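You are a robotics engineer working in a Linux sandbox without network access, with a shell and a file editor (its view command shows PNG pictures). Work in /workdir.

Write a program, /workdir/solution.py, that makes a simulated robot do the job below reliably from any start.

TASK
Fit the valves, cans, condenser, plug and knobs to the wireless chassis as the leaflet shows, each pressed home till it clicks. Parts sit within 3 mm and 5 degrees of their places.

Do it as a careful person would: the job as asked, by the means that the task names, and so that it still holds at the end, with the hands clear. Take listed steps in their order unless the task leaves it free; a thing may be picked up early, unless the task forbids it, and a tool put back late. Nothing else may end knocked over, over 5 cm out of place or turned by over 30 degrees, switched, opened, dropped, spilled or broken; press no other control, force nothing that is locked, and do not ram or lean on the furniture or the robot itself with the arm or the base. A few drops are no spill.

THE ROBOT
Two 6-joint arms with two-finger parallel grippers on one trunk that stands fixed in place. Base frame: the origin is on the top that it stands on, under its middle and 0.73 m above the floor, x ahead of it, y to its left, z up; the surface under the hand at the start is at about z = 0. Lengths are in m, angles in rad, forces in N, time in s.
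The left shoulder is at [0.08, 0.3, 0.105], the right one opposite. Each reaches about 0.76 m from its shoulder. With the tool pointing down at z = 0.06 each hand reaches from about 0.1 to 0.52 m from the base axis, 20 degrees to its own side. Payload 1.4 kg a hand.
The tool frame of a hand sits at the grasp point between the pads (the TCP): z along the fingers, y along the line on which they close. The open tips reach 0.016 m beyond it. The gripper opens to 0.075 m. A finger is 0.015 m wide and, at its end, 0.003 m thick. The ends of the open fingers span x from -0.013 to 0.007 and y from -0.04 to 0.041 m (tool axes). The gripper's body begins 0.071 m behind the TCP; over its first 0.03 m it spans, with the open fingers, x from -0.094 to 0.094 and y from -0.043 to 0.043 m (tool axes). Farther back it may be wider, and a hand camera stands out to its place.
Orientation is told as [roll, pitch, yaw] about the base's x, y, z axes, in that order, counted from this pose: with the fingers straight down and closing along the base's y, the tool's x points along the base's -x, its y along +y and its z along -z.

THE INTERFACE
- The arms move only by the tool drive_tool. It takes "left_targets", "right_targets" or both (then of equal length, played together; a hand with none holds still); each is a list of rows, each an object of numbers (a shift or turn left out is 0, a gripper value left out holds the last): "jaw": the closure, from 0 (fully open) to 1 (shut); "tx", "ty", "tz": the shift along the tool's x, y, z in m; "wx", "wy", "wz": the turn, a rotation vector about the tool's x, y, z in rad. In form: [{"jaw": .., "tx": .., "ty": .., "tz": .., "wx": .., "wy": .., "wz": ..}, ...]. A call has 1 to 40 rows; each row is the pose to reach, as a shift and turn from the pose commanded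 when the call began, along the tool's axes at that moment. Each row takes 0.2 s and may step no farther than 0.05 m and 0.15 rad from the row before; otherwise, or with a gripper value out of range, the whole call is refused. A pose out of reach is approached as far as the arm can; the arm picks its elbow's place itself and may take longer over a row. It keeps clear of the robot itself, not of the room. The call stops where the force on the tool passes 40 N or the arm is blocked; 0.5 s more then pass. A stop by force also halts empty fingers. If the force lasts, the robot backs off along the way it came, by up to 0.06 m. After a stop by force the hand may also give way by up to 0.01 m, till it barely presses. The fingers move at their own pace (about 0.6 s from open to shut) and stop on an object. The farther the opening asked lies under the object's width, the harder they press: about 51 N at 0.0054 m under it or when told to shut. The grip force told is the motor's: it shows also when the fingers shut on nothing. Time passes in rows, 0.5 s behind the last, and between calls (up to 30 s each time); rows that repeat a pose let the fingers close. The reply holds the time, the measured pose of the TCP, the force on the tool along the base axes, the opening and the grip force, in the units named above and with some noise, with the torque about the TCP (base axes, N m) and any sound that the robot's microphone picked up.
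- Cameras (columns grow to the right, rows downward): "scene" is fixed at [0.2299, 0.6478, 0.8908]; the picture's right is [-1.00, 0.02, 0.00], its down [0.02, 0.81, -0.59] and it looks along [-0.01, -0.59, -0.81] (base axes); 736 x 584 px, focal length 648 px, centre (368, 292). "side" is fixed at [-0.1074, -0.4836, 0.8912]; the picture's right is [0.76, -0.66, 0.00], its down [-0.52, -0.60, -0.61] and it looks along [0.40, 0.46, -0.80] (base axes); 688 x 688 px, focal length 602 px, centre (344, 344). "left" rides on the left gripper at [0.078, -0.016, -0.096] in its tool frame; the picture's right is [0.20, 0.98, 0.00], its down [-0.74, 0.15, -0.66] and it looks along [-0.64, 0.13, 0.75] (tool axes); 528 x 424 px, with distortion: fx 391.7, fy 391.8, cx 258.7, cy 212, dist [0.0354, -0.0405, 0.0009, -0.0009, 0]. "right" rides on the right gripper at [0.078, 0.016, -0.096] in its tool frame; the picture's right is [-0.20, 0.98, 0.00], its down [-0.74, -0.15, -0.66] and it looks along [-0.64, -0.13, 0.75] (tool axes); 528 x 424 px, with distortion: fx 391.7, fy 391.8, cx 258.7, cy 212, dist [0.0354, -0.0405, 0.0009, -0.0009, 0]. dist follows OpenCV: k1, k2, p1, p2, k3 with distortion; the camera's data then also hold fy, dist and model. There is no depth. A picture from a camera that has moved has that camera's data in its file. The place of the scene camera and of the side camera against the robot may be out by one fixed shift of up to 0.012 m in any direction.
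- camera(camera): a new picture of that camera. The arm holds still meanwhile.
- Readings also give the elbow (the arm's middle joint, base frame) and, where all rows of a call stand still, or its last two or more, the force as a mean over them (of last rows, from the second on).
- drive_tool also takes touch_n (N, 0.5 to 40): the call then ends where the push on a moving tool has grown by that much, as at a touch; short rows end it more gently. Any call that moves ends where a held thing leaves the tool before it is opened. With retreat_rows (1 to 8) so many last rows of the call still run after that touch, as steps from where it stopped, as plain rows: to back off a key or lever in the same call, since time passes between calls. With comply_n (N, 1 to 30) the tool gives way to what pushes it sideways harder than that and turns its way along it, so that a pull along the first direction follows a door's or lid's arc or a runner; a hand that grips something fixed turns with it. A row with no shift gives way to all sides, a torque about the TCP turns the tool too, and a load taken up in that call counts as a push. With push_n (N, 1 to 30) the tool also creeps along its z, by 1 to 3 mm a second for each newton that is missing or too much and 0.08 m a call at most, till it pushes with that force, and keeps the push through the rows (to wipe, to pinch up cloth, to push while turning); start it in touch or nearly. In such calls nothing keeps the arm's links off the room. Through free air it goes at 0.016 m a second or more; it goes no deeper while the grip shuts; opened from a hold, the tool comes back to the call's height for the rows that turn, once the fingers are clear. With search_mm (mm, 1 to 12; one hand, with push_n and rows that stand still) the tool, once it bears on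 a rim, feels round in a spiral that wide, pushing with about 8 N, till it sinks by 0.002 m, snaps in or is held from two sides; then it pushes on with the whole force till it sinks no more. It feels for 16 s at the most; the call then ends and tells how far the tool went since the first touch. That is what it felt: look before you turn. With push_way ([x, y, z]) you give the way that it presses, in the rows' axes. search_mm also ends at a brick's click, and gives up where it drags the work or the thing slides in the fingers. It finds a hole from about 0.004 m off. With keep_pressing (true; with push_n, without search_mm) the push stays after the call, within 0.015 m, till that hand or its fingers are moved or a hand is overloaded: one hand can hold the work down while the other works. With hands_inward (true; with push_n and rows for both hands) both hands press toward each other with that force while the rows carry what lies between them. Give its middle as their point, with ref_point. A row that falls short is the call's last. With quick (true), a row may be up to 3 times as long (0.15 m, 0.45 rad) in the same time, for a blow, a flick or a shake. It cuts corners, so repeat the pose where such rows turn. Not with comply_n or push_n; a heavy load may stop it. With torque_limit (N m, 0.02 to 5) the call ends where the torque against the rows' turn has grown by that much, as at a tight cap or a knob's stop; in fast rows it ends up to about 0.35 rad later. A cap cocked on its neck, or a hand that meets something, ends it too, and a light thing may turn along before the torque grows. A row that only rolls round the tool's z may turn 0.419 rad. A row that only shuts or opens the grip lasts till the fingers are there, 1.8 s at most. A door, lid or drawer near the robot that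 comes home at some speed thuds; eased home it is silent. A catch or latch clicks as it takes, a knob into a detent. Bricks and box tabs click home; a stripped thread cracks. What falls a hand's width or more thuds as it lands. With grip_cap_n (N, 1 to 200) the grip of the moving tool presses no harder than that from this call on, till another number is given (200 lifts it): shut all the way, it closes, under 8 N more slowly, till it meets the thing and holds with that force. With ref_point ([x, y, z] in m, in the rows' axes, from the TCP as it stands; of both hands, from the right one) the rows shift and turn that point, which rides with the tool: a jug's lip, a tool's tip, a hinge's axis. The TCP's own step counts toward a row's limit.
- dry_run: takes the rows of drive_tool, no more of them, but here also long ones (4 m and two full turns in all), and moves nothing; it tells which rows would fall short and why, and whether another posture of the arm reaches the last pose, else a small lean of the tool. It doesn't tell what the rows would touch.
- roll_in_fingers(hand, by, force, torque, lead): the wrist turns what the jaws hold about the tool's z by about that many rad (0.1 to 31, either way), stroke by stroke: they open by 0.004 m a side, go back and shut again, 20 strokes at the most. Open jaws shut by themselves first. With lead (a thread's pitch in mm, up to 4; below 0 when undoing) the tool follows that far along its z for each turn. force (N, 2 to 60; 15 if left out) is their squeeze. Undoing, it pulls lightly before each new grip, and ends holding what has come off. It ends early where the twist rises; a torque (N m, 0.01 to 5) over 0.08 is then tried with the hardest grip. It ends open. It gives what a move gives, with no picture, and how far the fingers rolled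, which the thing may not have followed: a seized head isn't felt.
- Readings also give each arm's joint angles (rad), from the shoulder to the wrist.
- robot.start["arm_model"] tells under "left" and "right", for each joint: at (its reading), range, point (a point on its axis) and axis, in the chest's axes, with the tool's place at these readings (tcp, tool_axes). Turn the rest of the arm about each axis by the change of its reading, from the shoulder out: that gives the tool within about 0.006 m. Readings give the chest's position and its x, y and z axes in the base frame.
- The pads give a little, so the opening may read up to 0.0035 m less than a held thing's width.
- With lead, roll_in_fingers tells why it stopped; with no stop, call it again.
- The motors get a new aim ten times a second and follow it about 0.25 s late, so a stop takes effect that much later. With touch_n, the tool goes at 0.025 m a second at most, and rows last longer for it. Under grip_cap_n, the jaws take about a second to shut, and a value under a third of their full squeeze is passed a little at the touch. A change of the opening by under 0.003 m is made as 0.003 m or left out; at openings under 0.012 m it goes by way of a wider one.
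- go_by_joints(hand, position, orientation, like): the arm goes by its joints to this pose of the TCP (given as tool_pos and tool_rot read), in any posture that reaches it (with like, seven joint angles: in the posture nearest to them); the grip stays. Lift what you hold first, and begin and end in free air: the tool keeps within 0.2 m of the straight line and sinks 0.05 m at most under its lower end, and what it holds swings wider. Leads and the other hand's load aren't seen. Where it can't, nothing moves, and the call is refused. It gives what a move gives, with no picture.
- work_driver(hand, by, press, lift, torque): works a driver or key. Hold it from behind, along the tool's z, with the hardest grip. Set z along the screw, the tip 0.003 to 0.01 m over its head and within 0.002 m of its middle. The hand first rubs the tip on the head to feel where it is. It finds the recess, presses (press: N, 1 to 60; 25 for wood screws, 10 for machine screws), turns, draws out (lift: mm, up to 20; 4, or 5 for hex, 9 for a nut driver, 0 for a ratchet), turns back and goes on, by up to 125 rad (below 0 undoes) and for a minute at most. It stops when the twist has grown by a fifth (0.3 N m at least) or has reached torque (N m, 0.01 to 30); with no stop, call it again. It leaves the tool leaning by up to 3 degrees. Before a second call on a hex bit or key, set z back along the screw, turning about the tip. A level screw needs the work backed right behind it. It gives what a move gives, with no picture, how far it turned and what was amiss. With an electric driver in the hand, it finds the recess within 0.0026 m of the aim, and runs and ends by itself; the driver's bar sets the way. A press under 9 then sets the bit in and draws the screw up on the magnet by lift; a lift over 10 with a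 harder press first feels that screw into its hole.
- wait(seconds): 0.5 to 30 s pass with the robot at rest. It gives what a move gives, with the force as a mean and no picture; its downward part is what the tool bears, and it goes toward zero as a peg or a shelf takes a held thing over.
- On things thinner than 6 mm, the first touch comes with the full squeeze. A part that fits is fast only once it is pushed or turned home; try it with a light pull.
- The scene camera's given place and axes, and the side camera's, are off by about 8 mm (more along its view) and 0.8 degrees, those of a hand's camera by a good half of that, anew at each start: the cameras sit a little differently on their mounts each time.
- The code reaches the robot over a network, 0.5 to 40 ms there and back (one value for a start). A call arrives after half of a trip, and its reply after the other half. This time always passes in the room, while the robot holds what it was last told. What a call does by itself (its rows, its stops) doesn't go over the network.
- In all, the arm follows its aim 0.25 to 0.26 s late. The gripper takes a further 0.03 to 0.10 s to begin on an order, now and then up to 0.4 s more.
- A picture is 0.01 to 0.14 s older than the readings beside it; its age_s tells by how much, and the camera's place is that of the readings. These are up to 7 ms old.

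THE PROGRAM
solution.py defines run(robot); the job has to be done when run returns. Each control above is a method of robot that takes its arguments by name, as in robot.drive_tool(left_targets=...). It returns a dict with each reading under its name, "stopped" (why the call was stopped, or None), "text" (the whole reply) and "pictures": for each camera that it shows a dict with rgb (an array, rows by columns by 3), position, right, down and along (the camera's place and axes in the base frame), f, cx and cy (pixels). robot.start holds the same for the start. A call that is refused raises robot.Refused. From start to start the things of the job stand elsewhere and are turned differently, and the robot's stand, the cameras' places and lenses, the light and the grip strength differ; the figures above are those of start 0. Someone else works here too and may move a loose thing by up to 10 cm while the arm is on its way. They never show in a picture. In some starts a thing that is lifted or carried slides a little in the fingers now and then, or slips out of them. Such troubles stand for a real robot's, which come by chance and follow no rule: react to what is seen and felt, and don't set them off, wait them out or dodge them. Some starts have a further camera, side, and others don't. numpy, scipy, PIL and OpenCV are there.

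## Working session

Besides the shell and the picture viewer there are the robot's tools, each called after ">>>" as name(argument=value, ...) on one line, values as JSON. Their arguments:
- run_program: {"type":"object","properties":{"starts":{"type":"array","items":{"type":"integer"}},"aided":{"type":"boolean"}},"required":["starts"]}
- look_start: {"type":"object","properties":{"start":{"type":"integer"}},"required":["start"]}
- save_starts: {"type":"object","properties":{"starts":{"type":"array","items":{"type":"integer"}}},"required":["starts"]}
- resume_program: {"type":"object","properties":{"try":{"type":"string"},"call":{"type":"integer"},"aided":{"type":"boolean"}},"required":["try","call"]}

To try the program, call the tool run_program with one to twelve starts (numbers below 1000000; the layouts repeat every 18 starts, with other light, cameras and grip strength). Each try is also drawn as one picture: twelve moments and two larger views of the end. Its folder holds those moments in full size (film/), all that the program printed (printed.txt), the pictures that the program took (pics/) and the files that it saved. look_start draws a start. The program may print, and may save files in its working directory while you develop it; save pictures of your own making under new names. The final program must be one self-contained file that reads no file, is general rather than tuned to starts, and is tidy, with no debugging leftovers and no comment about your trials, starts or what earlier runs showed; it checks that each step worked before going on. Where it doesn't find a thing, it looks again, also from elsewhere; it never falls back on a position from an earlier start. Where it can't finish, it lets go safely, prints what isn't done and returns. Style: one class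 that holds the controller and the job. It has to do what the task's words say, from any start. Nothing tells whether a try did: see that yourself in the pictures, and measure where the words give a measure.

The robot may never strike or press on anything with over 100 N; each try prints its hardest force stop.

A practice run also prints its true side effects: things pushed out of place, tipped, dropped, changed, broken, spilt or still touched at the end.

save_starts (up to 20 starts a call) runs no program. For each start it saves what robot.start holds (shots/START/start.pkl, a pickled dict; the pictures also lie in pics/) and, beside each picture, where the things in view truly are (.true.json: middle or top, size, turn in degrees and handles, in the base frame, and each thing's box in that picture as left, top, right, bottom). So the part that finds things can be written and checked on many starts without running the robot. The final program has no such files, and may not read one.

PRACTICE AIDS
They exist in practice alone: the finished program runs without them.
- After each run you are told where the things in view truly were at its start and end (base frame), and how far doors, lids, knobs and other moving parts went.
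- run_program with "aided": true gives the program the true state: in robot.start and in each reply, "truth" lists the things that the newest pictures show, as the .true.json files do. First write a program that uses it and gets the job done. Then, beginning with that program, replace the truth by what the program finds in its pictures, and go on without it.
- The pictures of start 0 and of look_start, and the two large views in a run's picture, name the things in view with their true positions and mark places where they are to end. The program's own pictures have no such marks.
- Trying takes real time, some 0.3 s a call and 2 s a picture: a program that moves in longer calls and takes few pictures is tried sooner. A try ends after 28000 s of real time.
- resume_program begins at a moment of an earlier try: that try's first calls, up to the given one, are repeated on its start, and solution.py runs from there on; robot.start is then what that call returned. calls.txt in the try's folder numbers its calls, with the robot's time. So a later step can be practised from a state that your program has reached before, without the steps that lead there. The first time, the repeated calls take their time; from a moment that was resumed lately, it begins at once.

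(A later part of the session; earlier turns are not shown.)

```bash
cd /workdir && cat src/f_job.py src/z_run.py
```

```text
    # ---- Handling parts ----

    def opening_for(self, hand, part, tool, width):
        """As wide an opening as there is room for beside a part, on the way to a grip or from it."""
        stand_offs, other = np.arange(0.002, 0.0095, 0.001), OTHER[hand]
        path = tool @ shift(z=-np.arange(0, 0.05, 0.006))
        fingers = place_balls(path[:, None], finger_balls(width + 2 * stand_offs, FINE_MARKS))
        to_other = gap_to_gripper(place_balls(inverse(self.tool(other)), fingers), np.array(self.arms[other].opening), 0)
        gaps = np.minimum(self.gap_to_things(fingers, self.things(but=[part])), to_other).min(0)
        return min(width + 2 * stand_offs[gaps > np.minimum(gaps[0], stand_offs) - 0.0005].max(), FULL_OPENING)

    def see_loose(self, view, part, pose):
        spread = (0.0025, 0.0025, 0.0025, 0.05, 0.05, 1e-4 if part.shape.round else 0.05)
        return self.see_part(view, part, pose, pose @ shift(z=part.shape.length / 2), spread, SEEN)

    def take(self, hand, part, tool, width):
        """Brings the open hand to a grip, looking at the part on the way, and closes it."""
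        arm, grip, seen = self.arms[hand], inverse(part.pose) @ tool, part.pose
        self.set_jaws(hand, self.opening_for(hand, part, tool, width))
        self.approach(hand, tool @ shift(z=-APPROACH), [-tool[:3, 2], UP])
        for back in (0.032, 0.01):
            view = self.look(hand)
            seen = self.see_loose(view, part, seen)
            if self.tell_ends(part, [view], seen):
                raise Trouble("the can is the other way round")
            self.settle(hand, seen @ grip @ shift(z=-back - 0.022), 0.002)
            self.slide(hand, seen @ grip @ shift(z=-back))
            self.settle(hand, seen @ grip @ shift(z=-back), 0.0012, free=back > 0.02)
        self.slide(hand, seen @ grip, 0.004)
        self.settle(hand, seen @ grip, 0.0012, 2, free=False)
        miss = to_vector(inverse(seen @ grip) @ self.tool(hand))
        if miss[2] < -0.005:
            raise Trouble(f"the fingers didn't get round the {part.name}")
        self.set_jaws(hand, 0)
        if not -0.007 < arm.opening - width < 0.004:
            raise Trouble(f"the grip on the {part.name} is wrong")
        if part.hand:
            self.arms[part.hand].part = None
        part.hand, arm.part, arm.grip = hand, part, grip @ from_vector(miss * (1, 0, 1, 0, 1, 0))
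        self.note(self.reply)

    def let_go(self, hand, part):
        arm = self.arms[hand]
        if part.hand == hand:
            part.hand = arm.part = None
        self.set_jaws(hand, self.opening_for(hand, part, self.tool(hand), arm.opening + 0.0015))

    def check_grip(self, hand, view=None, depth=SEEN):
        """Sees how the part sits in the fingers. Tells how far it is from where it was thought to be."""
        arm, view = self.arms[hand], view or self.look(hand)
        part, tool = arm.part, self.tool(hand)
        slips = [np.r_[far * unit(-tool[2, :3] * (1, 0, 1)), 0, swing, 0] for far in (0.006, 0.012) for swing in (0, -0.3, 0.3)]
        seen = self.see_part(view, part, part.pose, tool, (0.003, 0.001, 0.003, 0.02, 0.1, 0.02), depth, slips)
        slid = norm(place(seen, part_balls(part.shape)[:, :3]) - place(part.pose, part_balls(part.shape)[:, :3])).max()
        part.pose, arm.grip = seen, inverse(seen) @ tool
        if self.tell_ends(part, [view], seen):
            raise Trouble("the can is the other way round")
        return slid

    def pick(self, part, plan):
        if not np.isfinite(plan.cost):
            raise Trouble(f"there is no way to grip the {part.name}")
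        self.park(OTHER[plan.hand])
        part.tried.append((plan.hand, plan.tool))
        self.take(plan.hand, part, plan.tool, plan.width)
        self.slide(plan.hand, shift(z=LIFT) @ self.tool(plan.hand))
        self.back_out(plan.hand)
        self.check_grip(plan.hand)

    def pass_on(self, part, passing):
        """Gives a part to the other hand, unless it has slid on the way."""
        giver, taker = part.hand, OTHER[part.hand]
        self.park(taker)
        self.travel(giver, self.joints_for(giver, passing.pose @ self.arms[giver].grip)[0])
        if self.check_grip(giver) < 0.003:
            self.take(taker, part, part.pose @ passing.second, passing.width)
            self.let_go(giver, part)
            self.slide(giver, self.tool(giver) @ shift(z=-APPROACH))
            self.back_out(giver)
            self.park(giver)
            self.check_grip(taker)

    def set_aside(self, part, count=8000):
        """Stands or lays the held part on a free patch of the table."""
        hand, arm, shape = part.hand, self.arms[part.hand], part.shape
        middles = self.random.uniform((0.13, -0.44, 0.005), (0.48, 0.44, 0.005), (count, 3))
        poses = shift(*middles.T) @ turn("z", self.random.uniform(0, 2 * np.pi, count))
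        poses = poses @ self.random.choice(stances_of(shape), count) @ self.random.choice(spins_of(shape, 24), count)
        poses = shift(z=-place(poses, part_balls(shape)[:, :3])[..., 2].min(-1)) @ poses
        things, rise = self.things(), np.round(poses[:, 2, 2])
        free = [gap_to(each.shape.bounds, place(inverse(each.pose), middles)) for each in [*things, *self.stands.values(), self.pole]]
        free = np.min(free + [self.gap_to_clutter(np.c_[middles, np.zeros(count)][:, None])], 0)
        costs = 3 * tightness(free - np.maximum(shape.length / 2 * (rise == 0), 0.02), 0.04, 0.005) + 1 - rise
        costs += 6 * ((rise != 0) & (not shape.round) | (rise < 0) & ("valve" in part.name))
        paths = shift(z=[0, 0.006, 0.02, LIFT]) @ (poses @ arm.grip)[:, None]
        best = self.path_costs(hand, paths, np.full(count, arm.opening), things, costs, 1)
        if not np.isfinite(best.costs[0]):
            raise Trouble(f"there is no room to put the {part.name} down")
        self.park(OTHER[hand])
        pose = poses[best.index[0]]
        self.approach(hand, shift(z=0.025) @ pose @ arm.grip, [UP])
        self.check_grip(hand)
        self.slide(hand, shift(z=0.005) @ pose @ arm.grip)
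        self.lower(hand, pose, 0.003, -0.006)
        self.let_go(hand, part)
        part.pose = pose
        self.back_out(hand)

    def move_aside(self, part):
        self.pick(part, self.plan(part))
        self.set_aside(part)

    def roll_clear(self, part, roll):
        """Rests the shut fingertips on a lying part and draws them sideways, so that it rolls along."""
        hand = roll.hand
        self.park(OTHER[hand])
        part.tried.append((hand, roll.tool))
        self.set_jaws(hand, 0.001)
        self.approach(hand, shift(z=0.03) @ roll.tool, [UP, -roll.tool[:3, 2]])
        seen, middle = self.see_loose(self.look(hand), part, part.pose), shift(z=part.shape.length / 2)
        tool = shift(*(seen @ middle - part.pose @ middle)[:3, 3]) @ roll.tool
        self.slide(hand, shift(z=0.007) @ tool)
        self.settle(hand, shift(z=0.007) @ tool)
        self.slide(hand, shift(z=-0.003) @ tool, 0.002)
        for share in (0.7, 1.4, 2):
            self.slide(hand, shift(*share * roll.way - 0.005 * UP) @ tool, 0.002)
        part.pose = shift(*roll.way) @ part.pose
        self.slide(hand, shift(z=0.03) @ self.tool(hand), 0.004)
        self.back_out(hand)

    # ---- Putting parts in ----

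    def see_seat(self, hand, seat, depth):
        """Where the hand's camera shows a seat; it also checks the grip."""
        view = self.look(hand)
        self.check_grip(hand, view, depth)
        return self.see_chassis(view) @ seat, view

    def lower(self, hand, goal, start, end):
        """Lowers the held part over a pose in short steps between two heights, till it rests on something."""
        arm = self.arms[hand]
        self.settle(hand, shift(z=start) @ goal @ arm.grip, 0.0006, 5)
        for height in np.arange(start - 0.003, end, -0.003):
            self.nudge(hand, self.steps_to(hand, shift(z=height) @ goal @ arm.grip))
            if (inverse(goal) @ arm.part.pose)[2, 3] > height + 0.004:
                break

    def feel_rim(self, hand, seat, step):
        """Rests the held part on the rim of its place, whose height then tells how far it is from the camera.

        Tells whether the part stayed on that rim.
        """
        arm, part = self.arms[hand], self.arms[hand].part
        goal, view = self.see_seat(hand, seat, SEEN)
        aside = unit(np.cross(UP, goal[:3, 3] - view.camera[:3, 3]))
        spots = shift(*np.outer(aside, (0.005, -0.005))) @ goal
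        fingers = place_balls(shift(z=step.rim) @ spots @ arm.grip, finger_balls(arm.opening, FINE_MARKS))
        spot = spots[self.gap_to_things(fingers, self.things()).argmax()]
        self.lower(hand, spot, step.rim + 0.005, step.rim - 0.008)
        self.nudge(hand, force=TOUCH)
        goal, view = self.see_seat(hand, seat, SEEN)
        stayed, ray = abs((part.pose - goal)[:3, 3] @ aside) > 0.003, unit(part.pose[:3, 3] - view.camera[:3, 3])
        for _ in range(2 * stayed):
            farther = (step.rim - (inverse(goal) @ part.pose)[2, 3]) / (ray @ goal[:3, 2])
            part.pose = shift(*np.clip(farther, -0.007, 0.007) * ray) @ part.pose
            self.check_grip(hand, view, FELT)
        self.nudge(hand)
        self.slide(hand, shift(z=step.rim + 0.006) @ goal @ arm.grip, 0.004)
        return stayed

    def see_seated(self, view, part, goal, height):
        """How a part stands against its seat, given that its foot is over that seat's middle at about this height."""
        guess = goal @ shift(z=height) @ along((inverse(goal) @ part.pose)[:3, 2])
        spread = (0.0004, 0.0004, 0.0015, 0.04, 0.04, 1e-4 if part.shape.round else 0.04)
        return inverse(goal) @ self.see_part(view, part, guess, guess, spread, GUESSED)

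    def set_upright(self, hand, seat, step):
        """Sets the held part upright about its foot. Tells whether that foot seems to be in its place."""
        for last in (False, False, False, True):
            goal, view = self.see_seat(hand, seat, FELT)
            part = self.arms[hand].part
            miss = (inverse(goal) @ part.pose)[:3, 3]
            if miss[2] > step.rest or norm(miss[:2]) > 0.004:
                return False
            stance = self.see_seated(view, part, goal, miss[2])
            if last or norm(stance[:2, 2]) < 0.025:
                return True
            foot = goal @ origin_of(stance)
            tool = foot @ inverse(along(stance[:3, 2])) @ inverse(foot) @ self.tool(hand)
            for _ in range(2):
                self.nudge(hand, self.steps_to(hand, tool), TOUCH)

    def force_till_heard(self, hand, forces):
        """Presses the held part down, or pulls it, harder and harder till it clicks or pops. That jerk may stop the arm."""
        clicks = self.clicks
        try:
            for force in forces:
                if self.clicks == clicks:
                    self.nudge(hand, force=force)
            self.nudge(hand)
        except Trouble:
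            if self.clicks == clicks:
                raise

    def line_up(self, hand, seat, step):
        """Brings the held part over its seat. Tells how well its distance from the camera is then known."""
        arm = self.arms[hand]
        for height in sorted({step.clear + 0.008, step.rim + 0.008}, reverse=True):
            goal, _ = self.see_seat(hand, seat, SEEN)
            above = max((inverse(goal) @ arm.part.pose)[2, 3], height)
            self.settle(hand, shift(z=above) @ goal @ arm.grip, 0.0015, 3)
            self.slide(hand, shift(z=height) @ goal @ arm.grip)
            self.settle(hand, shift(z=height) @ goal @ arm.grip, 0.001, 3)
        return FELT if step.flat and self.feel_rim(hand, seat, step) else SEEN

    def press_home(self, hand, seat, step, goal):
        """Lowers the held part toward that pose and, if it enters its place, presses it till it clicks."""
        part, clicks = self.arms[hand].part, self.clicks
        self.lower(hand, goal, step.rim + 0.003, -0.002)
        self.nudge(hand, force=TOUCH)
        if self.set_upright(hand, seat, step) and self.clicks == clicks:
            self.force_till_heard(hand, PRESSES)
        if self.clicks > clicks:
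            view = self.look(hand)
            stance = self.see_seated(view, part, self.see_chassis(view) @ seat, 0)
            if norm(stance[:2, 2]) > CROOKED:
                self.force_till_heard(hand, PULLS)

    def put_in(self, part, step, tool):
        """Lines the held part up with its seat and presses it home. One that misses or sits crooked is put in anew."""
        hand, arm, clicks = part.hand, self.arms[part.hand], self.clicks
        seat = inverse(self.chassis.pose) @ tool @ inverse(arm.grip)
        part.tried.append((hand, tool))
        self.park(OTHER[hand])
        self.travel(hand, self.joints_for(hand, self.way_out(hand, shift(z=step.clear + 0.015) @ tool, [UP]))[0])
        depth = self.line_up(hand, seat, step)
        for offset in (0, 0, 0, 0.0017, -0.0017, 0):
            goal, view = self.see_seat(hand, seat, depth)
            away = unit((goal[:3, 3] - view.camera[:3, 3]) * (1, 1, 0))
            try:
                self.press_home(hand, seat, step, shift(*offset * away) @ goal)
            except Trouble:
                if self.clicks <= clicks:
                    raise
            if self.clicks > clicks:
                self.leave(hand, part, step)
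                return
            self.nudge(hand)
            self.slide(hand, shift(z=step.rim + 0.006) @ goal @ arm.grip, 0.004)
        raise Trouble(f"the {part.name} didn't click")

    def leave(self, hand, part, step):
        """Lets go of a part that is home, and counts it to the chassis from now on."""
        try:
            self.let_go(hand, part)
        finally:
            self.chassis.shape = with_part(self.chassis.shape, part.shape, step.seat)
            self.parts = [other for other in self.parts if other is not part]
            self.undone = [other for other in self.undone if other is not step]
        self.back_out(hand)

    # ---- The job ----

    def clear_way(self, part):
        """Lifts off a loose part that hinders the fingers at this one, or rolls this one clear, if that helps much."""
        choices = [(self.least_pick_cost(part) - 2, None)]
        if choices[0][0] > 0:
            choices += [(self.least_pick_cost(part, [other]) + self.least_pick_cost(other), functools.partial(self.move_aside, other))
                        for other in self.things(but=[part, *self.fixtures.values()])
                        if norm(other.pose[:3, 3] - part.pose[:3, 3]) < 0.15]
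            choices += [(roll.cost + 1, functools.partial(self.roll_clear, part, roll)) for roll in self.rolls_of(part)]
        work = min(choices, key=lambda each: each[0])[1]
        if work:
            work()
        return work is not None

    def work_on(self, step):
        """One try at a step of the leaflet."""
        part = min((part for part in self.parts if part.name == step.name),
                   key=lambda part: (not part.hand, part.pose is None, len(part.tried)))
        if self.chassis_doubted:
            self.find_chassis_again(OTHER[part.hand or "right"])
        part.setbacks = part.setbacks + 1 if part.hand else 0
        for other in self.parts:
            if other.hand and (other is not part or part.setbacks > 2):
                self.set_aside(other)
        if not part.hand:
            if part.pose is not None:
                self.inspect(part)
            for other in [part, *self.parts]:
                if other.pose is None and (other is part or other.last_seen is not None):
                    self.seek(other)
                    return
            plan = self.plan(part, step)
            if plan.cost > ASIDE_COST and self.clear_way(part):
                return
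            self.pick(part, plan)
        for _ in range(4):
            plan = self.plan(part, step)
            if plan.put is not None:
                self.put_in(part, step, plan.put)
                return
            if not plan.passing:
                break
            self.pass_on(part, plan.passing)
        self.set_aside(part)

    def recover(self):
        """Notes what has been dropped, and draws both hands out into free air."""
        self.note(self.robot.wait(seconds=1))
        for hand, arm in sorted(self.arms.items(), key=lambda each: bool(each[1].part)):
            self.reset_aim(hand)
            if arm.part and arm.opening < 0.004:
                self.lose(arm.part)
            if not arm.part and self.reply[hand + "_finger_force"] > 5:
                self.set_jaws(hand, arm.opening + 0.01)
            self.back_out(hand)

    def attempt(self, work, *arguments):
        try:
            work(*arguments)
        except (Trouble, self.robot.Refused) as trouble:
            print(f"Trouble: {trouble}.")
            if work != self.recover:
                self.attempt(self.recover)

    def wake(self):
        for hand in SIDES:
            self.reset_aim(hand)
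            self.slide(hand, shift(-0.03, 0, 0.06) @ self.tool(hand) @ turn("y", -0.25), 0.02)

    def do_job(self):
        self.attempt(self.wake)
        for _ in range(3):
            if self.clutter is None:
                self.attempt(self.survey_table)
        for step in 2 * STEPS if self.clutter is not None else ():
            for _ in range(ATTEMPTS):
                if any(step is other for other in self.undone) and self.reply["time_s"] < PATIENCE:
                    self.attempt(self.work_on, step)
        for part in 3 * self.parts:
            if part.hand:
                self.attempt(self.set_aside, part)
        for hand in SIDES:
            self.attempt(self.park, hand)
        print("Not fitted: " + ", ".join(step.name for step in self.undone) if self.undone else "All parts are fitted.")


def run(robot):
    Assembler(robot).do_job()
```

```bash
cd /workdir && cat src/b_vision.py src/b_wfind.py
```

```text
# ---- Pictures. A thing is a shape at a pose; a view is a picture with its camera ----

COARSE = 3   # colours and depths are kept for squares of so many pixels


def straighten(picture):
    """The lens and the undistorted picture, as square roots so that edges in shade count too."""
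    lens = np.array([[picture["f"], 0, picture["cx"]], [0, picture["fy"], picture["cy"]], [0, 0, 1]])
    maps = cv2.initUndistortRectifyMap(lens, np.array(picture["dist"]), None, lens, picture["rgb"].shape[1::-1],
                                       cv2.CV_32FC1)
    tone = np.sqrt(picture["rgb"].astype(np.float32) / 255 + 0.01)
    tone = cv2.remap(tone, *maps, cv2.INTER_LINEAR, borderMode=cv2.BORDER_REPLICATE)
    return lens, cv2.GaussianBlur(tone, (0, 0), 0.5)


def project(view, points):
    local = (points - view.camera[:3, 3]) @ view.camera[:3, :3]
    return local[..., :2] / np.maximum(local[..., 2:], 0.01) * view.lens.diagonal()[:2] + view.lens[:2, 2]


def rays_of(view, rows, columns):
    """The rays through coarse pixels, each as long as it takes to get a metre deeper."""
    pixels = COARSE * np.c_[columns, rows] + (COARSE - 1) / 2
    return np.c_[(pixels - view.lens[:2, 2]) / view.lens.diagonal()[:2], np.ones(len(rows))] @ view.camera[:3, :3].T


def solids_of(pieces, pose):
    """Each piece as its faces and a ball round it, in the base's frame."""
    back = inverse(pose)
    return [(each.faces @ back, pose[:3, :3] @ each.centre + pose[:3, 3], norm(each.half)) for each in pieces]


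def solids_in(things):
    return [solid for thing in things for solid in solids_of(thing.shape.pieces, thing.pose)]


def ball_solids(balls):
    ways = unit(np.array([way for way in itertools.product((-1, 0, 1), repeat=3) if any(way)], float))
    return [(np.c_[ways, -ways @ ball[:3] - ball[3]], ball[:3], 1.15 * ball[3]) for ball in balls]


def in_front_of(thing, view, solids):
    """The solids that may hide some of a thing."""
    eye = view.camera[:3, 3]
    offsets = np.array([place(thing.pose, thing.shape.bounds.centre)[0]] + [centre for _, centre, _ in solids]) - eye
    radii, ranges = np.array([norm(thing.shape.bounds.half) + 0.015] + [radius for *_, radius in solids]), norm(offsets)
    spans = np.where(radii < ranges, np.arcsin(np.minimum(radii / ranges, 1)), np.pi)
    apart = np.arccos(np.clip(unit(offsets) @ unit(offsets[0]), -1, 1))
    near = (apart < spans + spans[0]) & (ranges - radii < ranges[0] + radii[0])
    return [solids[k] for k in np.flatnonzero(near[1:])]


def first_hit(eye, rays, solids):
    """After how many of its own lengths each ray first meets a solid, and which one."""
    reach, which, ways = np.full(len(rays), np.inf), np.full(len(rays), -1), unit(rays)
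    for index, (faces, centre, radius) in enumerate(solids):
        offset = centre - eye
        tangent = offset @ offset - radius ** 2
        near = np.flatnonzero(ways @ offset > (np.sqrt(tangent) if tangent > 0 else -1))
        if len(near):
            slope = rays[near] @ faces[:, :3].T + 1e-12
            crossing = -(faces[:, :3] @ eye + faces[:, 3] + 0.0004) / slope
            enter = np.where(slope < 0, crossing, 0).max(1)
            hit = (enter < np.where(slope > 0, crossing, np.inf).min(1)) & (enter < reach[near])
            reach[near[hit]], which[near[hit]] = enter[hit], index
    return reach, which


def shows(view, points):
    """Whether points lie in the picture and before any of the robot."""
    pixels, depths = project(view, points), (points - view.camera[:3, 3]) @ view.camera[:3, 2]
    column, row = np.moveaxis(np.int32(np.clip(pixels / COARSE, 0, np.subtract(view.depth.shape[::-1], 1))), -1, 0)
    inside = ((pixels > 4) & (pixels < np.subtract(view.tone.shape[1::-1], 4))).all(-1)
    return inside & (depths > 0.02) & (depths < view.depth[row, column])


def outline(view, shape, pose, solids=(), spacing=3.0):
    """The points of a thing's outlines and edges that the view shows, their pixels and normals."""
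    eye, ahead = view.camera[:3, 3], view.camera[:3, 2]
    points, ways = [place(pose, shape.edges[:, :3])], [shape.edges[:, 3:] @ pose[:3, :3].T]
    for each in shape.pieces:
        corners = place(pose, each.corners)
        if each.outlined and ((corners - eye) @ ahead).min() > 0.02:
            pixels = project(view, corners)
            start = cv2.convexHull(pixels.astype(np.float32), returnPoints=False)[:, 0]
            end = np.roll(start, -1)
            run = np.r_[0, np.cumsum(norm(pixels[end] - pixels[start]) + 1e-9)]
            at = np.arange(0.5, run[-1], spacing)
            side = np.searchsorted(run, at) - 1
            ways.append(corners[end[side]] - corners[start[side]])
            points.append(corners[start[side]] + ways[-1] * ((at - run[side]) / np.diff(run)[side])[:, None])
    points, ways = np.vstack(points), unit(np.vstack(ways))
    shown = shows(view, points)
    shown[shown] = first_hit(eye, points[shown] - eye, [*solids, *solids_of(shape.pieces, pose)])[0] >= 1
    points, ways = points[shown], ways[shown]
    pixels = project(view, points)
    return points, pixels, unit(project(view, points + 1e-4 * ways) - pixels)[:, ::-1] * (1, -1)


def edges_across(view, pixels, normals, reach):
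    """The offsets and strengths of the picture's edges along each normal."""
    steps, colours = np.arange(-reach - 1, reach + 1.01, 0.5), 0
    for aside in (-1.2, 0, 1.2):
        line = (pixels + aside * normals[:, ::-1] * (1, -1))[:, None] + steps[:, None] * normals[:, None]
        colours = colours + cv2.remap(view.tone, line.astype(np.float32), None, cv2.INTER_LINEAR,
                                      borderMode=cv2.BORDER_REPLICATE)
    change = norm(colours[:, 3:] - colours[:, :-3]) / 4.5
    before, here, after = change[:, :-2], change[:, 1:-1], change[:, 2:]
    peak = (here > before) & (here >= after) & (here > 0.006)
    offsets = steps[1:-4] + 0.75 + 0.25 * (before - after) / np.minimum(before - 2 * here + after, -1e-9)
    strengths = peak * here ** 2 / (here ** 2 + 0.02 ** 2)
    best = np.argsort(-strengths, axis=1)[:, :max(4, int(reach))]
    return np.take_along_axis(offsets * peak, best, 1), np.take_along_axis(strengths, best, 1)


def fit(views, thing, pivot, spread, blurs=(5, 3, 2, 1.5), play=(0.0007, 0.003), others=(), firm=np.zeros(3)):
    """Moves a thing till its outlines lie on the pictures' edges.

    It shifts along and turns about the pivot's axes, as far as the spread makes likely, and less along
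    firm (a way divided by its spread). Each view may disagree with the rest by some play. The match
    is the share of the outline that was found.
    """
    back, slack = inverse(pivot), np.diag(np.repeat(play, 3) ** 2)
    prior, move, own = np.diag(1 / np.array(spread, float) ** 2), np.zeros(6), np.zeros((len(views), 6))
    prior[:3, :3] += np.outer(firm @ pivot[:3, :3], firm @ pivot[:3, :3])
    solids = solids_in(others)
    blockers = [in_front_of(thing, view, solids) for view in views]
    for blur in blurs:
        traces = []
        for view, solids, at in zip(views, blockers, own):
            points, pixels, normals = outline(view, thing.shape, pivot @ from_vector(at) @ back @ thing.pose, solids)
            if len(points) < 8:
                points, pixels, normals = np.zeros((1, 3)), np.full((1, 2), -99.0), np.zeros((1, 2))
            local = place(inverse(view.camera), points)
            pull = np.c_[normals, -(normals * local[:, :2]).sum(1) / local[:, 2]] * view.lens[0, 0] / local[:, 2:]
            pull = pull @ view.camera[:3, :3].T @ pivot[:3, :3]
            slopes = np.c_[pull, np.cross(place(back, points) - at[:3], pull)]
            offsets, strengths = edges_across(view, pixels, normals, 3 * blur)
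            traces.append((slopes, offsets + (slopes @ at)[:, None], strengths))
        for _ in range(6):
            sums, found = [], []
            for (slopes, offsets, strengths), at in zip(traces, own):
                weights = strengths * np.exp(-0.5 * ((offsets - (slopes @ at)[:, None]) / blur) ** 2)
                total = weights.sum(1)
                found.append(total / (total + 0.25))
                weighted = slopes.T * found[-1] / (1 + blur ** 2)
                sums.append((weighted @ slopes, weighted @ ((weights * offsets).sum(1) / (total + 1e-12))))
            damped = [np.linalg.solve(np.eye(6) + matrix @ slack, np.c_[matrix, vector]) for matrix, vector in sums]
            move = np.linalg.solve(prior + sum(damped)[:, :6], sum(damped)[:, 6])
            own = np.array([move + slack @ (both[:, 6] - both[:, :6] @ move) for both in damped])
    found = np.concatenate(found)
    return Record(shape=thing.shape, pose=pivot @ from_vector(move) @ back @ thing.pose, match=found.mean() / 0.8,
                  count=len(found), information=sum(damped)[:, :6])


def edge_ways(tone, blur):
    """The way that edges run at each pixel, as cosine and sine of twice their normal's angle."""
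    across, down = cv2.Sobel(tone, -1, 1, 0) / 8, cv2.Sobel(tone, -1, 0, 1) / 8
    xx, xy, yy = (across * across).sum(2), (across * down).sum(2), (down * down).sum(2)
    return cv2.GaussianBlur(np.dstack([xx - yy, 2 * xy]) / (xx + yy + 0.015 ** 2)[..., None], (0, 0), blur)


def slide_onto(view, thing, reach):
    """A thing's pose, swung about the camera till its outlines lie about on the picture's edges."""
    _, pixels, normals = outline(view, thing.shape, thing.pose, spacing=6)
    margin = reach + 40
    ways, centre, best = np.pad(edge_ways(view.tone, 2), ((margin, margin),) * 2 + ((0, 0),)), view.lens[:2, 2], None
    for roll in np.radians(np.arange(-6, 7, 2)) * reach / 50:
        rolled = turn("z", roll)[:2, :2]
        spots = np.round((pixels - centre) @ rolled.T + centre).astype(int) + margin
        score = np.zeros((reach + 1, reach + 1), np.float32)
        for (x, y), (u, v) in zip(spots, normals @ rolled.T):
            score += ways[y - reach:y + reach + 1:2, x - reach:x + reach + 1:2] @ np.float32([u * u - v * v, 2 * u * v])
        if best is None or score.max() > best[0]:
            row, column = np.unravel_index(score.argmax(), score.shape)
            best = score.max(), roll, np.array([2 * row - reach, reach - 2 * column]) / view.lens[0, 0]
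    return view.camera @ from_vector(np.r_[0, 0, 0, -best[2], 0]) @ turn("z", best[1]) @ inverse(view.camera) @ thing.pose


# ---- Colours, and a grid of cells over the table that gathers what the views show ----

CASTS = np.stack(grid(np.arange(-0.05, 0.111, 0.005), np.arange(-0.125, 0.036, 0.005), [0]), -1)
CELL, CELLS, FIRST_CELL = 0.006, (100, 220, 17), np.array([0.075, -0.64, 0.002])

# Where to look, and the bounds of x, y and heading within which each fixture is sought.
MIDDLE_SPOTS = np.stack(grid([0.25, 0.31, 0.37], [-0.04, 0.03, 0.1], [0.04]), -1)
DECK_SPOTS = np.stack(grid(np.linspace(-0.13, 0.13, 6), np.linspace(-0.07, 0.07, 3), [0.045]), -1)
LEAFLET_SPOTS = np.stack(grid([0.5, 0.6], np.linspace(-0.2, 0.3, 6), [0.05, 0.2]), -1)
TABLE_SPOTS = np.stack(grid(np.arange(0.1, 0.6, 0.04), np.arange(-0.5, 0.51, 0.04), [0.02]), -1)
BOUNDS = {"chassis": ((0.15, 0.48), (-0.22, 0.25), (-np.pi, np.pi)), "leaflet": ((0.4, 0.6), (-0.2, 0.25), (-2.1, -1.05)),
          "valve board": ((0.2, 0.48), (0.1, 0.5), (-np.pi, np.pi)), "knob board": ((0.2, 0.48), (-0.5, -0.05), (-np.pi, np.pi))}


def shade_of(tone):
    return np.log(np.stack([tone[..., 0] / tone[..., 1], tone[..., 2] / tone[..., 1], tone.mean(-1)], -1))


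def colour_odds(shades):
    """The log likelihood of each colour."""
    table = np.float32(list(COLOURS.values()))
    cos, sin = unit(table[:, :2] + np.float32([0.03, -0.04])).T
    red, blue, light = (shades[..., k, None] - table[:, k] for k in range(3))
    stray = ((red * cos + blue * sin) / table[:, 3]) ** 2 + ((blue * cos - red * sin) / table[:, 4]) ** 2
    return -5 * np.log1p((stray + (light / table[:, 5]) ** 2) / 7) - np.log(table[:, 3:].prod(1))


def likeness_of(shades):
    """How like each colour these shades are, from 0 to 1."""
    odds = colour_odds(np.float32(shades))
    return np.float16(np.minimum(1.3 * np.exp(0.5 * (odds - odds.max(-1, keepdims=True))), 1))


def cast_rays(view, rows, columns, things):
    """How deep each coarse pixel's ray runs, the colour that it should end on, and which thing has that.

    Where the robot is in the way, the depth is nought.
    """
    owners = [(each.colour, index) for index, thing in enumerate(things) for each in thing.shape.pieces]
    depth, which = first_hit(view.camera[:3, 3], rays_of(view, rows, columns), solids_in(things))
    return np.where(view.depth[rows, columns] < depth, 0, depth), *np.array(owners + [(0, -1)])[which].T


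def gather(views, things):
    """For each cell, how much more it looks like each colour than like what is known to lie behind it.

    In place of the table's colour it tells how well the known things show through the cell.
    """
    centres = np.float32(FIRST_CELL + CELL * np.stack(grid(*map(np.arange, CELLS)), -1))
    sums = np.zeros((len(centres), len(COLOURS) + 1), np.float32)
    for view in views:
        height, width = view.depth.shape
        depth, behind, _ = cast_rays(view, *grid(np.arange(height), np.arange(width)), things)
        likeness = np.float32(view.likeness).reshape(len(depth), -1)
        known = likeness[np.arange(len(behind)), behind, None]
        evidence = np.hstack([known, np.maximum(likeness[:, 1:] - known, 0), np.ones_like(known)])
        local = (centres - np.float32(view.camera[:3, 3])) @ np.float32(view.camera[:3, :3])
        near = np.flatnonzero((local[:, 2] > 0.05) & (local[:, 2] < 0.5) & (np.abs(local[:, 0]) < 0.75 * local[:, 2]))
        local = local[near]
        column, row = np.floor((local[:, :2] / local[:, 2:] * view.lens.diagonal()[:2] + view.lens[:2, 2]) / COARSE).T
        pixel = np.clip(row * width + column, 0, len(depth) - 1).astype(int)
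        seen = (column >= 0) & (column < width) & (row >= 0) & (row < height) & (local[:, 2] < depth[pixel])
        sums[near[seen]] += evidence[pixel[seen]] * np.minimum(0.3 / local[seen, 2:], 1) ** 2
    return Record(colours=(sums[:, :-1] / (sums[:, -1:] + 0.3)).reshape(*CELLS, -1), seen=sums[:, -1].reshape(CELLS))


def stances_of(shape):
    """Ways for a part to lie or stand, with its middle at the origin."""
    if shape.round:
        heading, tilt, spin = np.r_[circle_of(10), 0, 0], np.r_[np.full(10, 0.5), 0, 1], 0
    else:
        heading, spin = grid(circle_of(8), [0, 0.5])
        heading, tilt, spin = np.r_[heading, circle_of(8)], np.repeat([0.5, 0, 1], (16, 4, 4)), np.r_[spin, np.zeros(8)]
    return turn("z", heading) @ turn("y", np.pi * tilt) @ turn("z", np.pi * spin) @ shift(z=-shape.length / 2)


def probes_of(shape, random):
    """Points just under a shape's skin, which should show its colours, and points round it, which should be open."""
    points = shape.bounds.centre + (shape.bounds.half + 0.02) * random.uniform(-1, 1, (40000, 3))
    gaps = np.array([gap_to(each, points) for each in shape.pieces])
    colours, gaps = np.array([each.colour for each in shape.pieces])[gaps.argmin(0)], gaps.min(0)
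    odds, count = (np.abs(gaps + 0.0035) < 0.0035) * 1.0, int(70 + 900 * shape.bounds.half.max())
    odds /= np.sqrt(np.bincount(colours, odds)[colours] + 1)
    chosen = np.r_[random.choice(len(points), count, p=odds / odds.sum()),
                   random.choice(np.flatnonzero(np.abs(gaps - 0.015) < 0.005), count)]
    return points[chosen], colours[chosen]


def search(cells, shape, poses, spread, random, count, marks, openness):
    """The best poses that these grow into by the cells' colours, with the shape's marks at distinct places."""
    points, colours = probes_of(shape, random)
    padded, middle = np.pad(cells.colours, ((1, 1),) * 3 + ((0, 0),)).ravel(), shift(*shape.bounds.centre)
    strides, half = np.cumprod([len(COLOURS), CELLS[2] + 2, CELLS[1] + 2])[::-1], len(points) // 2

    def rate(trials):
        index = np.int32((place(np.float32(trials), np.float32(points)) - np.float32(FIRST_CELL - 1.5 * CELL)) / CELL)
        index = np.clip(index, 0, np.int32(CELLS) + 1) @ np.int32(strides)
        found = padded[index + colours]
        return found[..., :half].mean(-1) * (1 + openness * padded[index[..., half:]].mean(-1)) - 0.7 * found[..., half:].mean(-1)

    def distinct(trials, ratings, most):
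        order = np.argsort(-ratings)[:12000]
        spots, kept, free = place(trials[order], marks), [], np.ones(len(order), bool)
        while free.any() and len(kept) < most:
            kept.append(free.argmax())
            free &= norm(spots - spots[kept[-1]]).max(1) > max(0.015, 0.4 * shape.bounds.half.max())
        return trials[order[kept]]

    poses = distinct(poses, np.concatenate([rate(some) for some in np.array_split(poses, 10)]), 30 + 2 * count)
    for scale in (1, 1, 0.7, 0.7, 0.5, 0.3):
        steps = from_vector(random.normal(0, scale, (40 * len(poses), 6)) * spread).reshape(40, -1, 4, 4)
        steps[0] = np.eye(4)
        trials = origin_of(poses @ middle) @ steps @ inverse(origin_of(poses @ middle)) @ poses
        ratings = rate(trials)
        poses = trials[ratings.argmax(0), np.arange(len(poses))]
    return distinct(poses, ratings.max(0), count)


def colour_match(views, thing, others):
    """How like their colours a thing's pieces look, and how well the known things show just round it."""
    inside, around = np.zeros((2, len(COLOURS))), np.array([0, 1.0])
    centre, half = thing.shape.bounds.centre, thing.shape.bounds.half
    for view in views:
        corners = project(view, place(thing.pose, centre + (half + 0.004) * CORNERS)) // COARSE
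        low, high = np.int32(np.clip([corners.min(0), corners.max(0) + 1], 0, view.likeness.shape[1::-1]))
        if (high > low).all():
            rows, columns = grid(np.arange(low[1], high[1]), np.arange(low[0], high[0]))
            depth, colour, owner = cast_rays(view, rows, columns, [thing, *others])
            likeness, shown = view.likeness[rows, columns, colour], depth > 0
            own = shown & (owner == 0)
            inside += [np.bincount(colour[own], weights, len(COLOURS)) for weights in (likeness[own], None)]
            apart = cv2.distanceTransform(np.uint8(owner != 0).reshape((high - low)[::-1]), cv2.DIST_L2, 3).ravel()
            rim = shown & (apart > 1.5) & (apart < 4)
            around += likeness[rim].sum(dtype=float), rim.sum()
    return (inside[0] / np.sqrt(inside[1] + 1)).sum() / (np.sqrt(inside[1]).sum() + 1e-9), around[0] / around[1]


def dot_votes(view, pose, solids):
    """Above nought where a can's end shows its dark dot or lacks it as this pose says, else below nought."""
    eye, angles, votes = view.camera[:3, 3], circle_of(12), 0.0
    rings = np.r_[0.0015, 0.0085][:, None, None] * np.c_[np.cos(angles), np.sin(angles), 0 * angles]
    centres = np.stack(grid(*[np.linspace(-0.004, 0.004, 9)] * 2, [0]), -1)
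    for height, outward in ((0, -1), (SHAPES["can"].length, 1)):
        end = pose @ shift(z=height)
        facing, points = outward * unit(eye - end[:3, 3]) @ end[:3, 2], place(end, 1.4 * rings[1])
        if facing > 0.3 and shows(view, points).all() and first_hit(eye, points - eye, solids)[0].min() > 1:
            pixels = np.float32(project(view, place(end, (centres[:, None, None] + rings).reshape(-1, 24, 3))))
            light = np.log(cv2.remap(view.tone, pixels, None, cv2.INTER_LINEAR, borderMode=cv2.BORDER_REPLICATE).mean(-1))
            contrast = (light[:, 12:].min(1) - light[:, :12].mean(1)).max()
            votes += outward * facing * np.clip(contrast / 0.08 - 1, -1, 1)
    return votes
```

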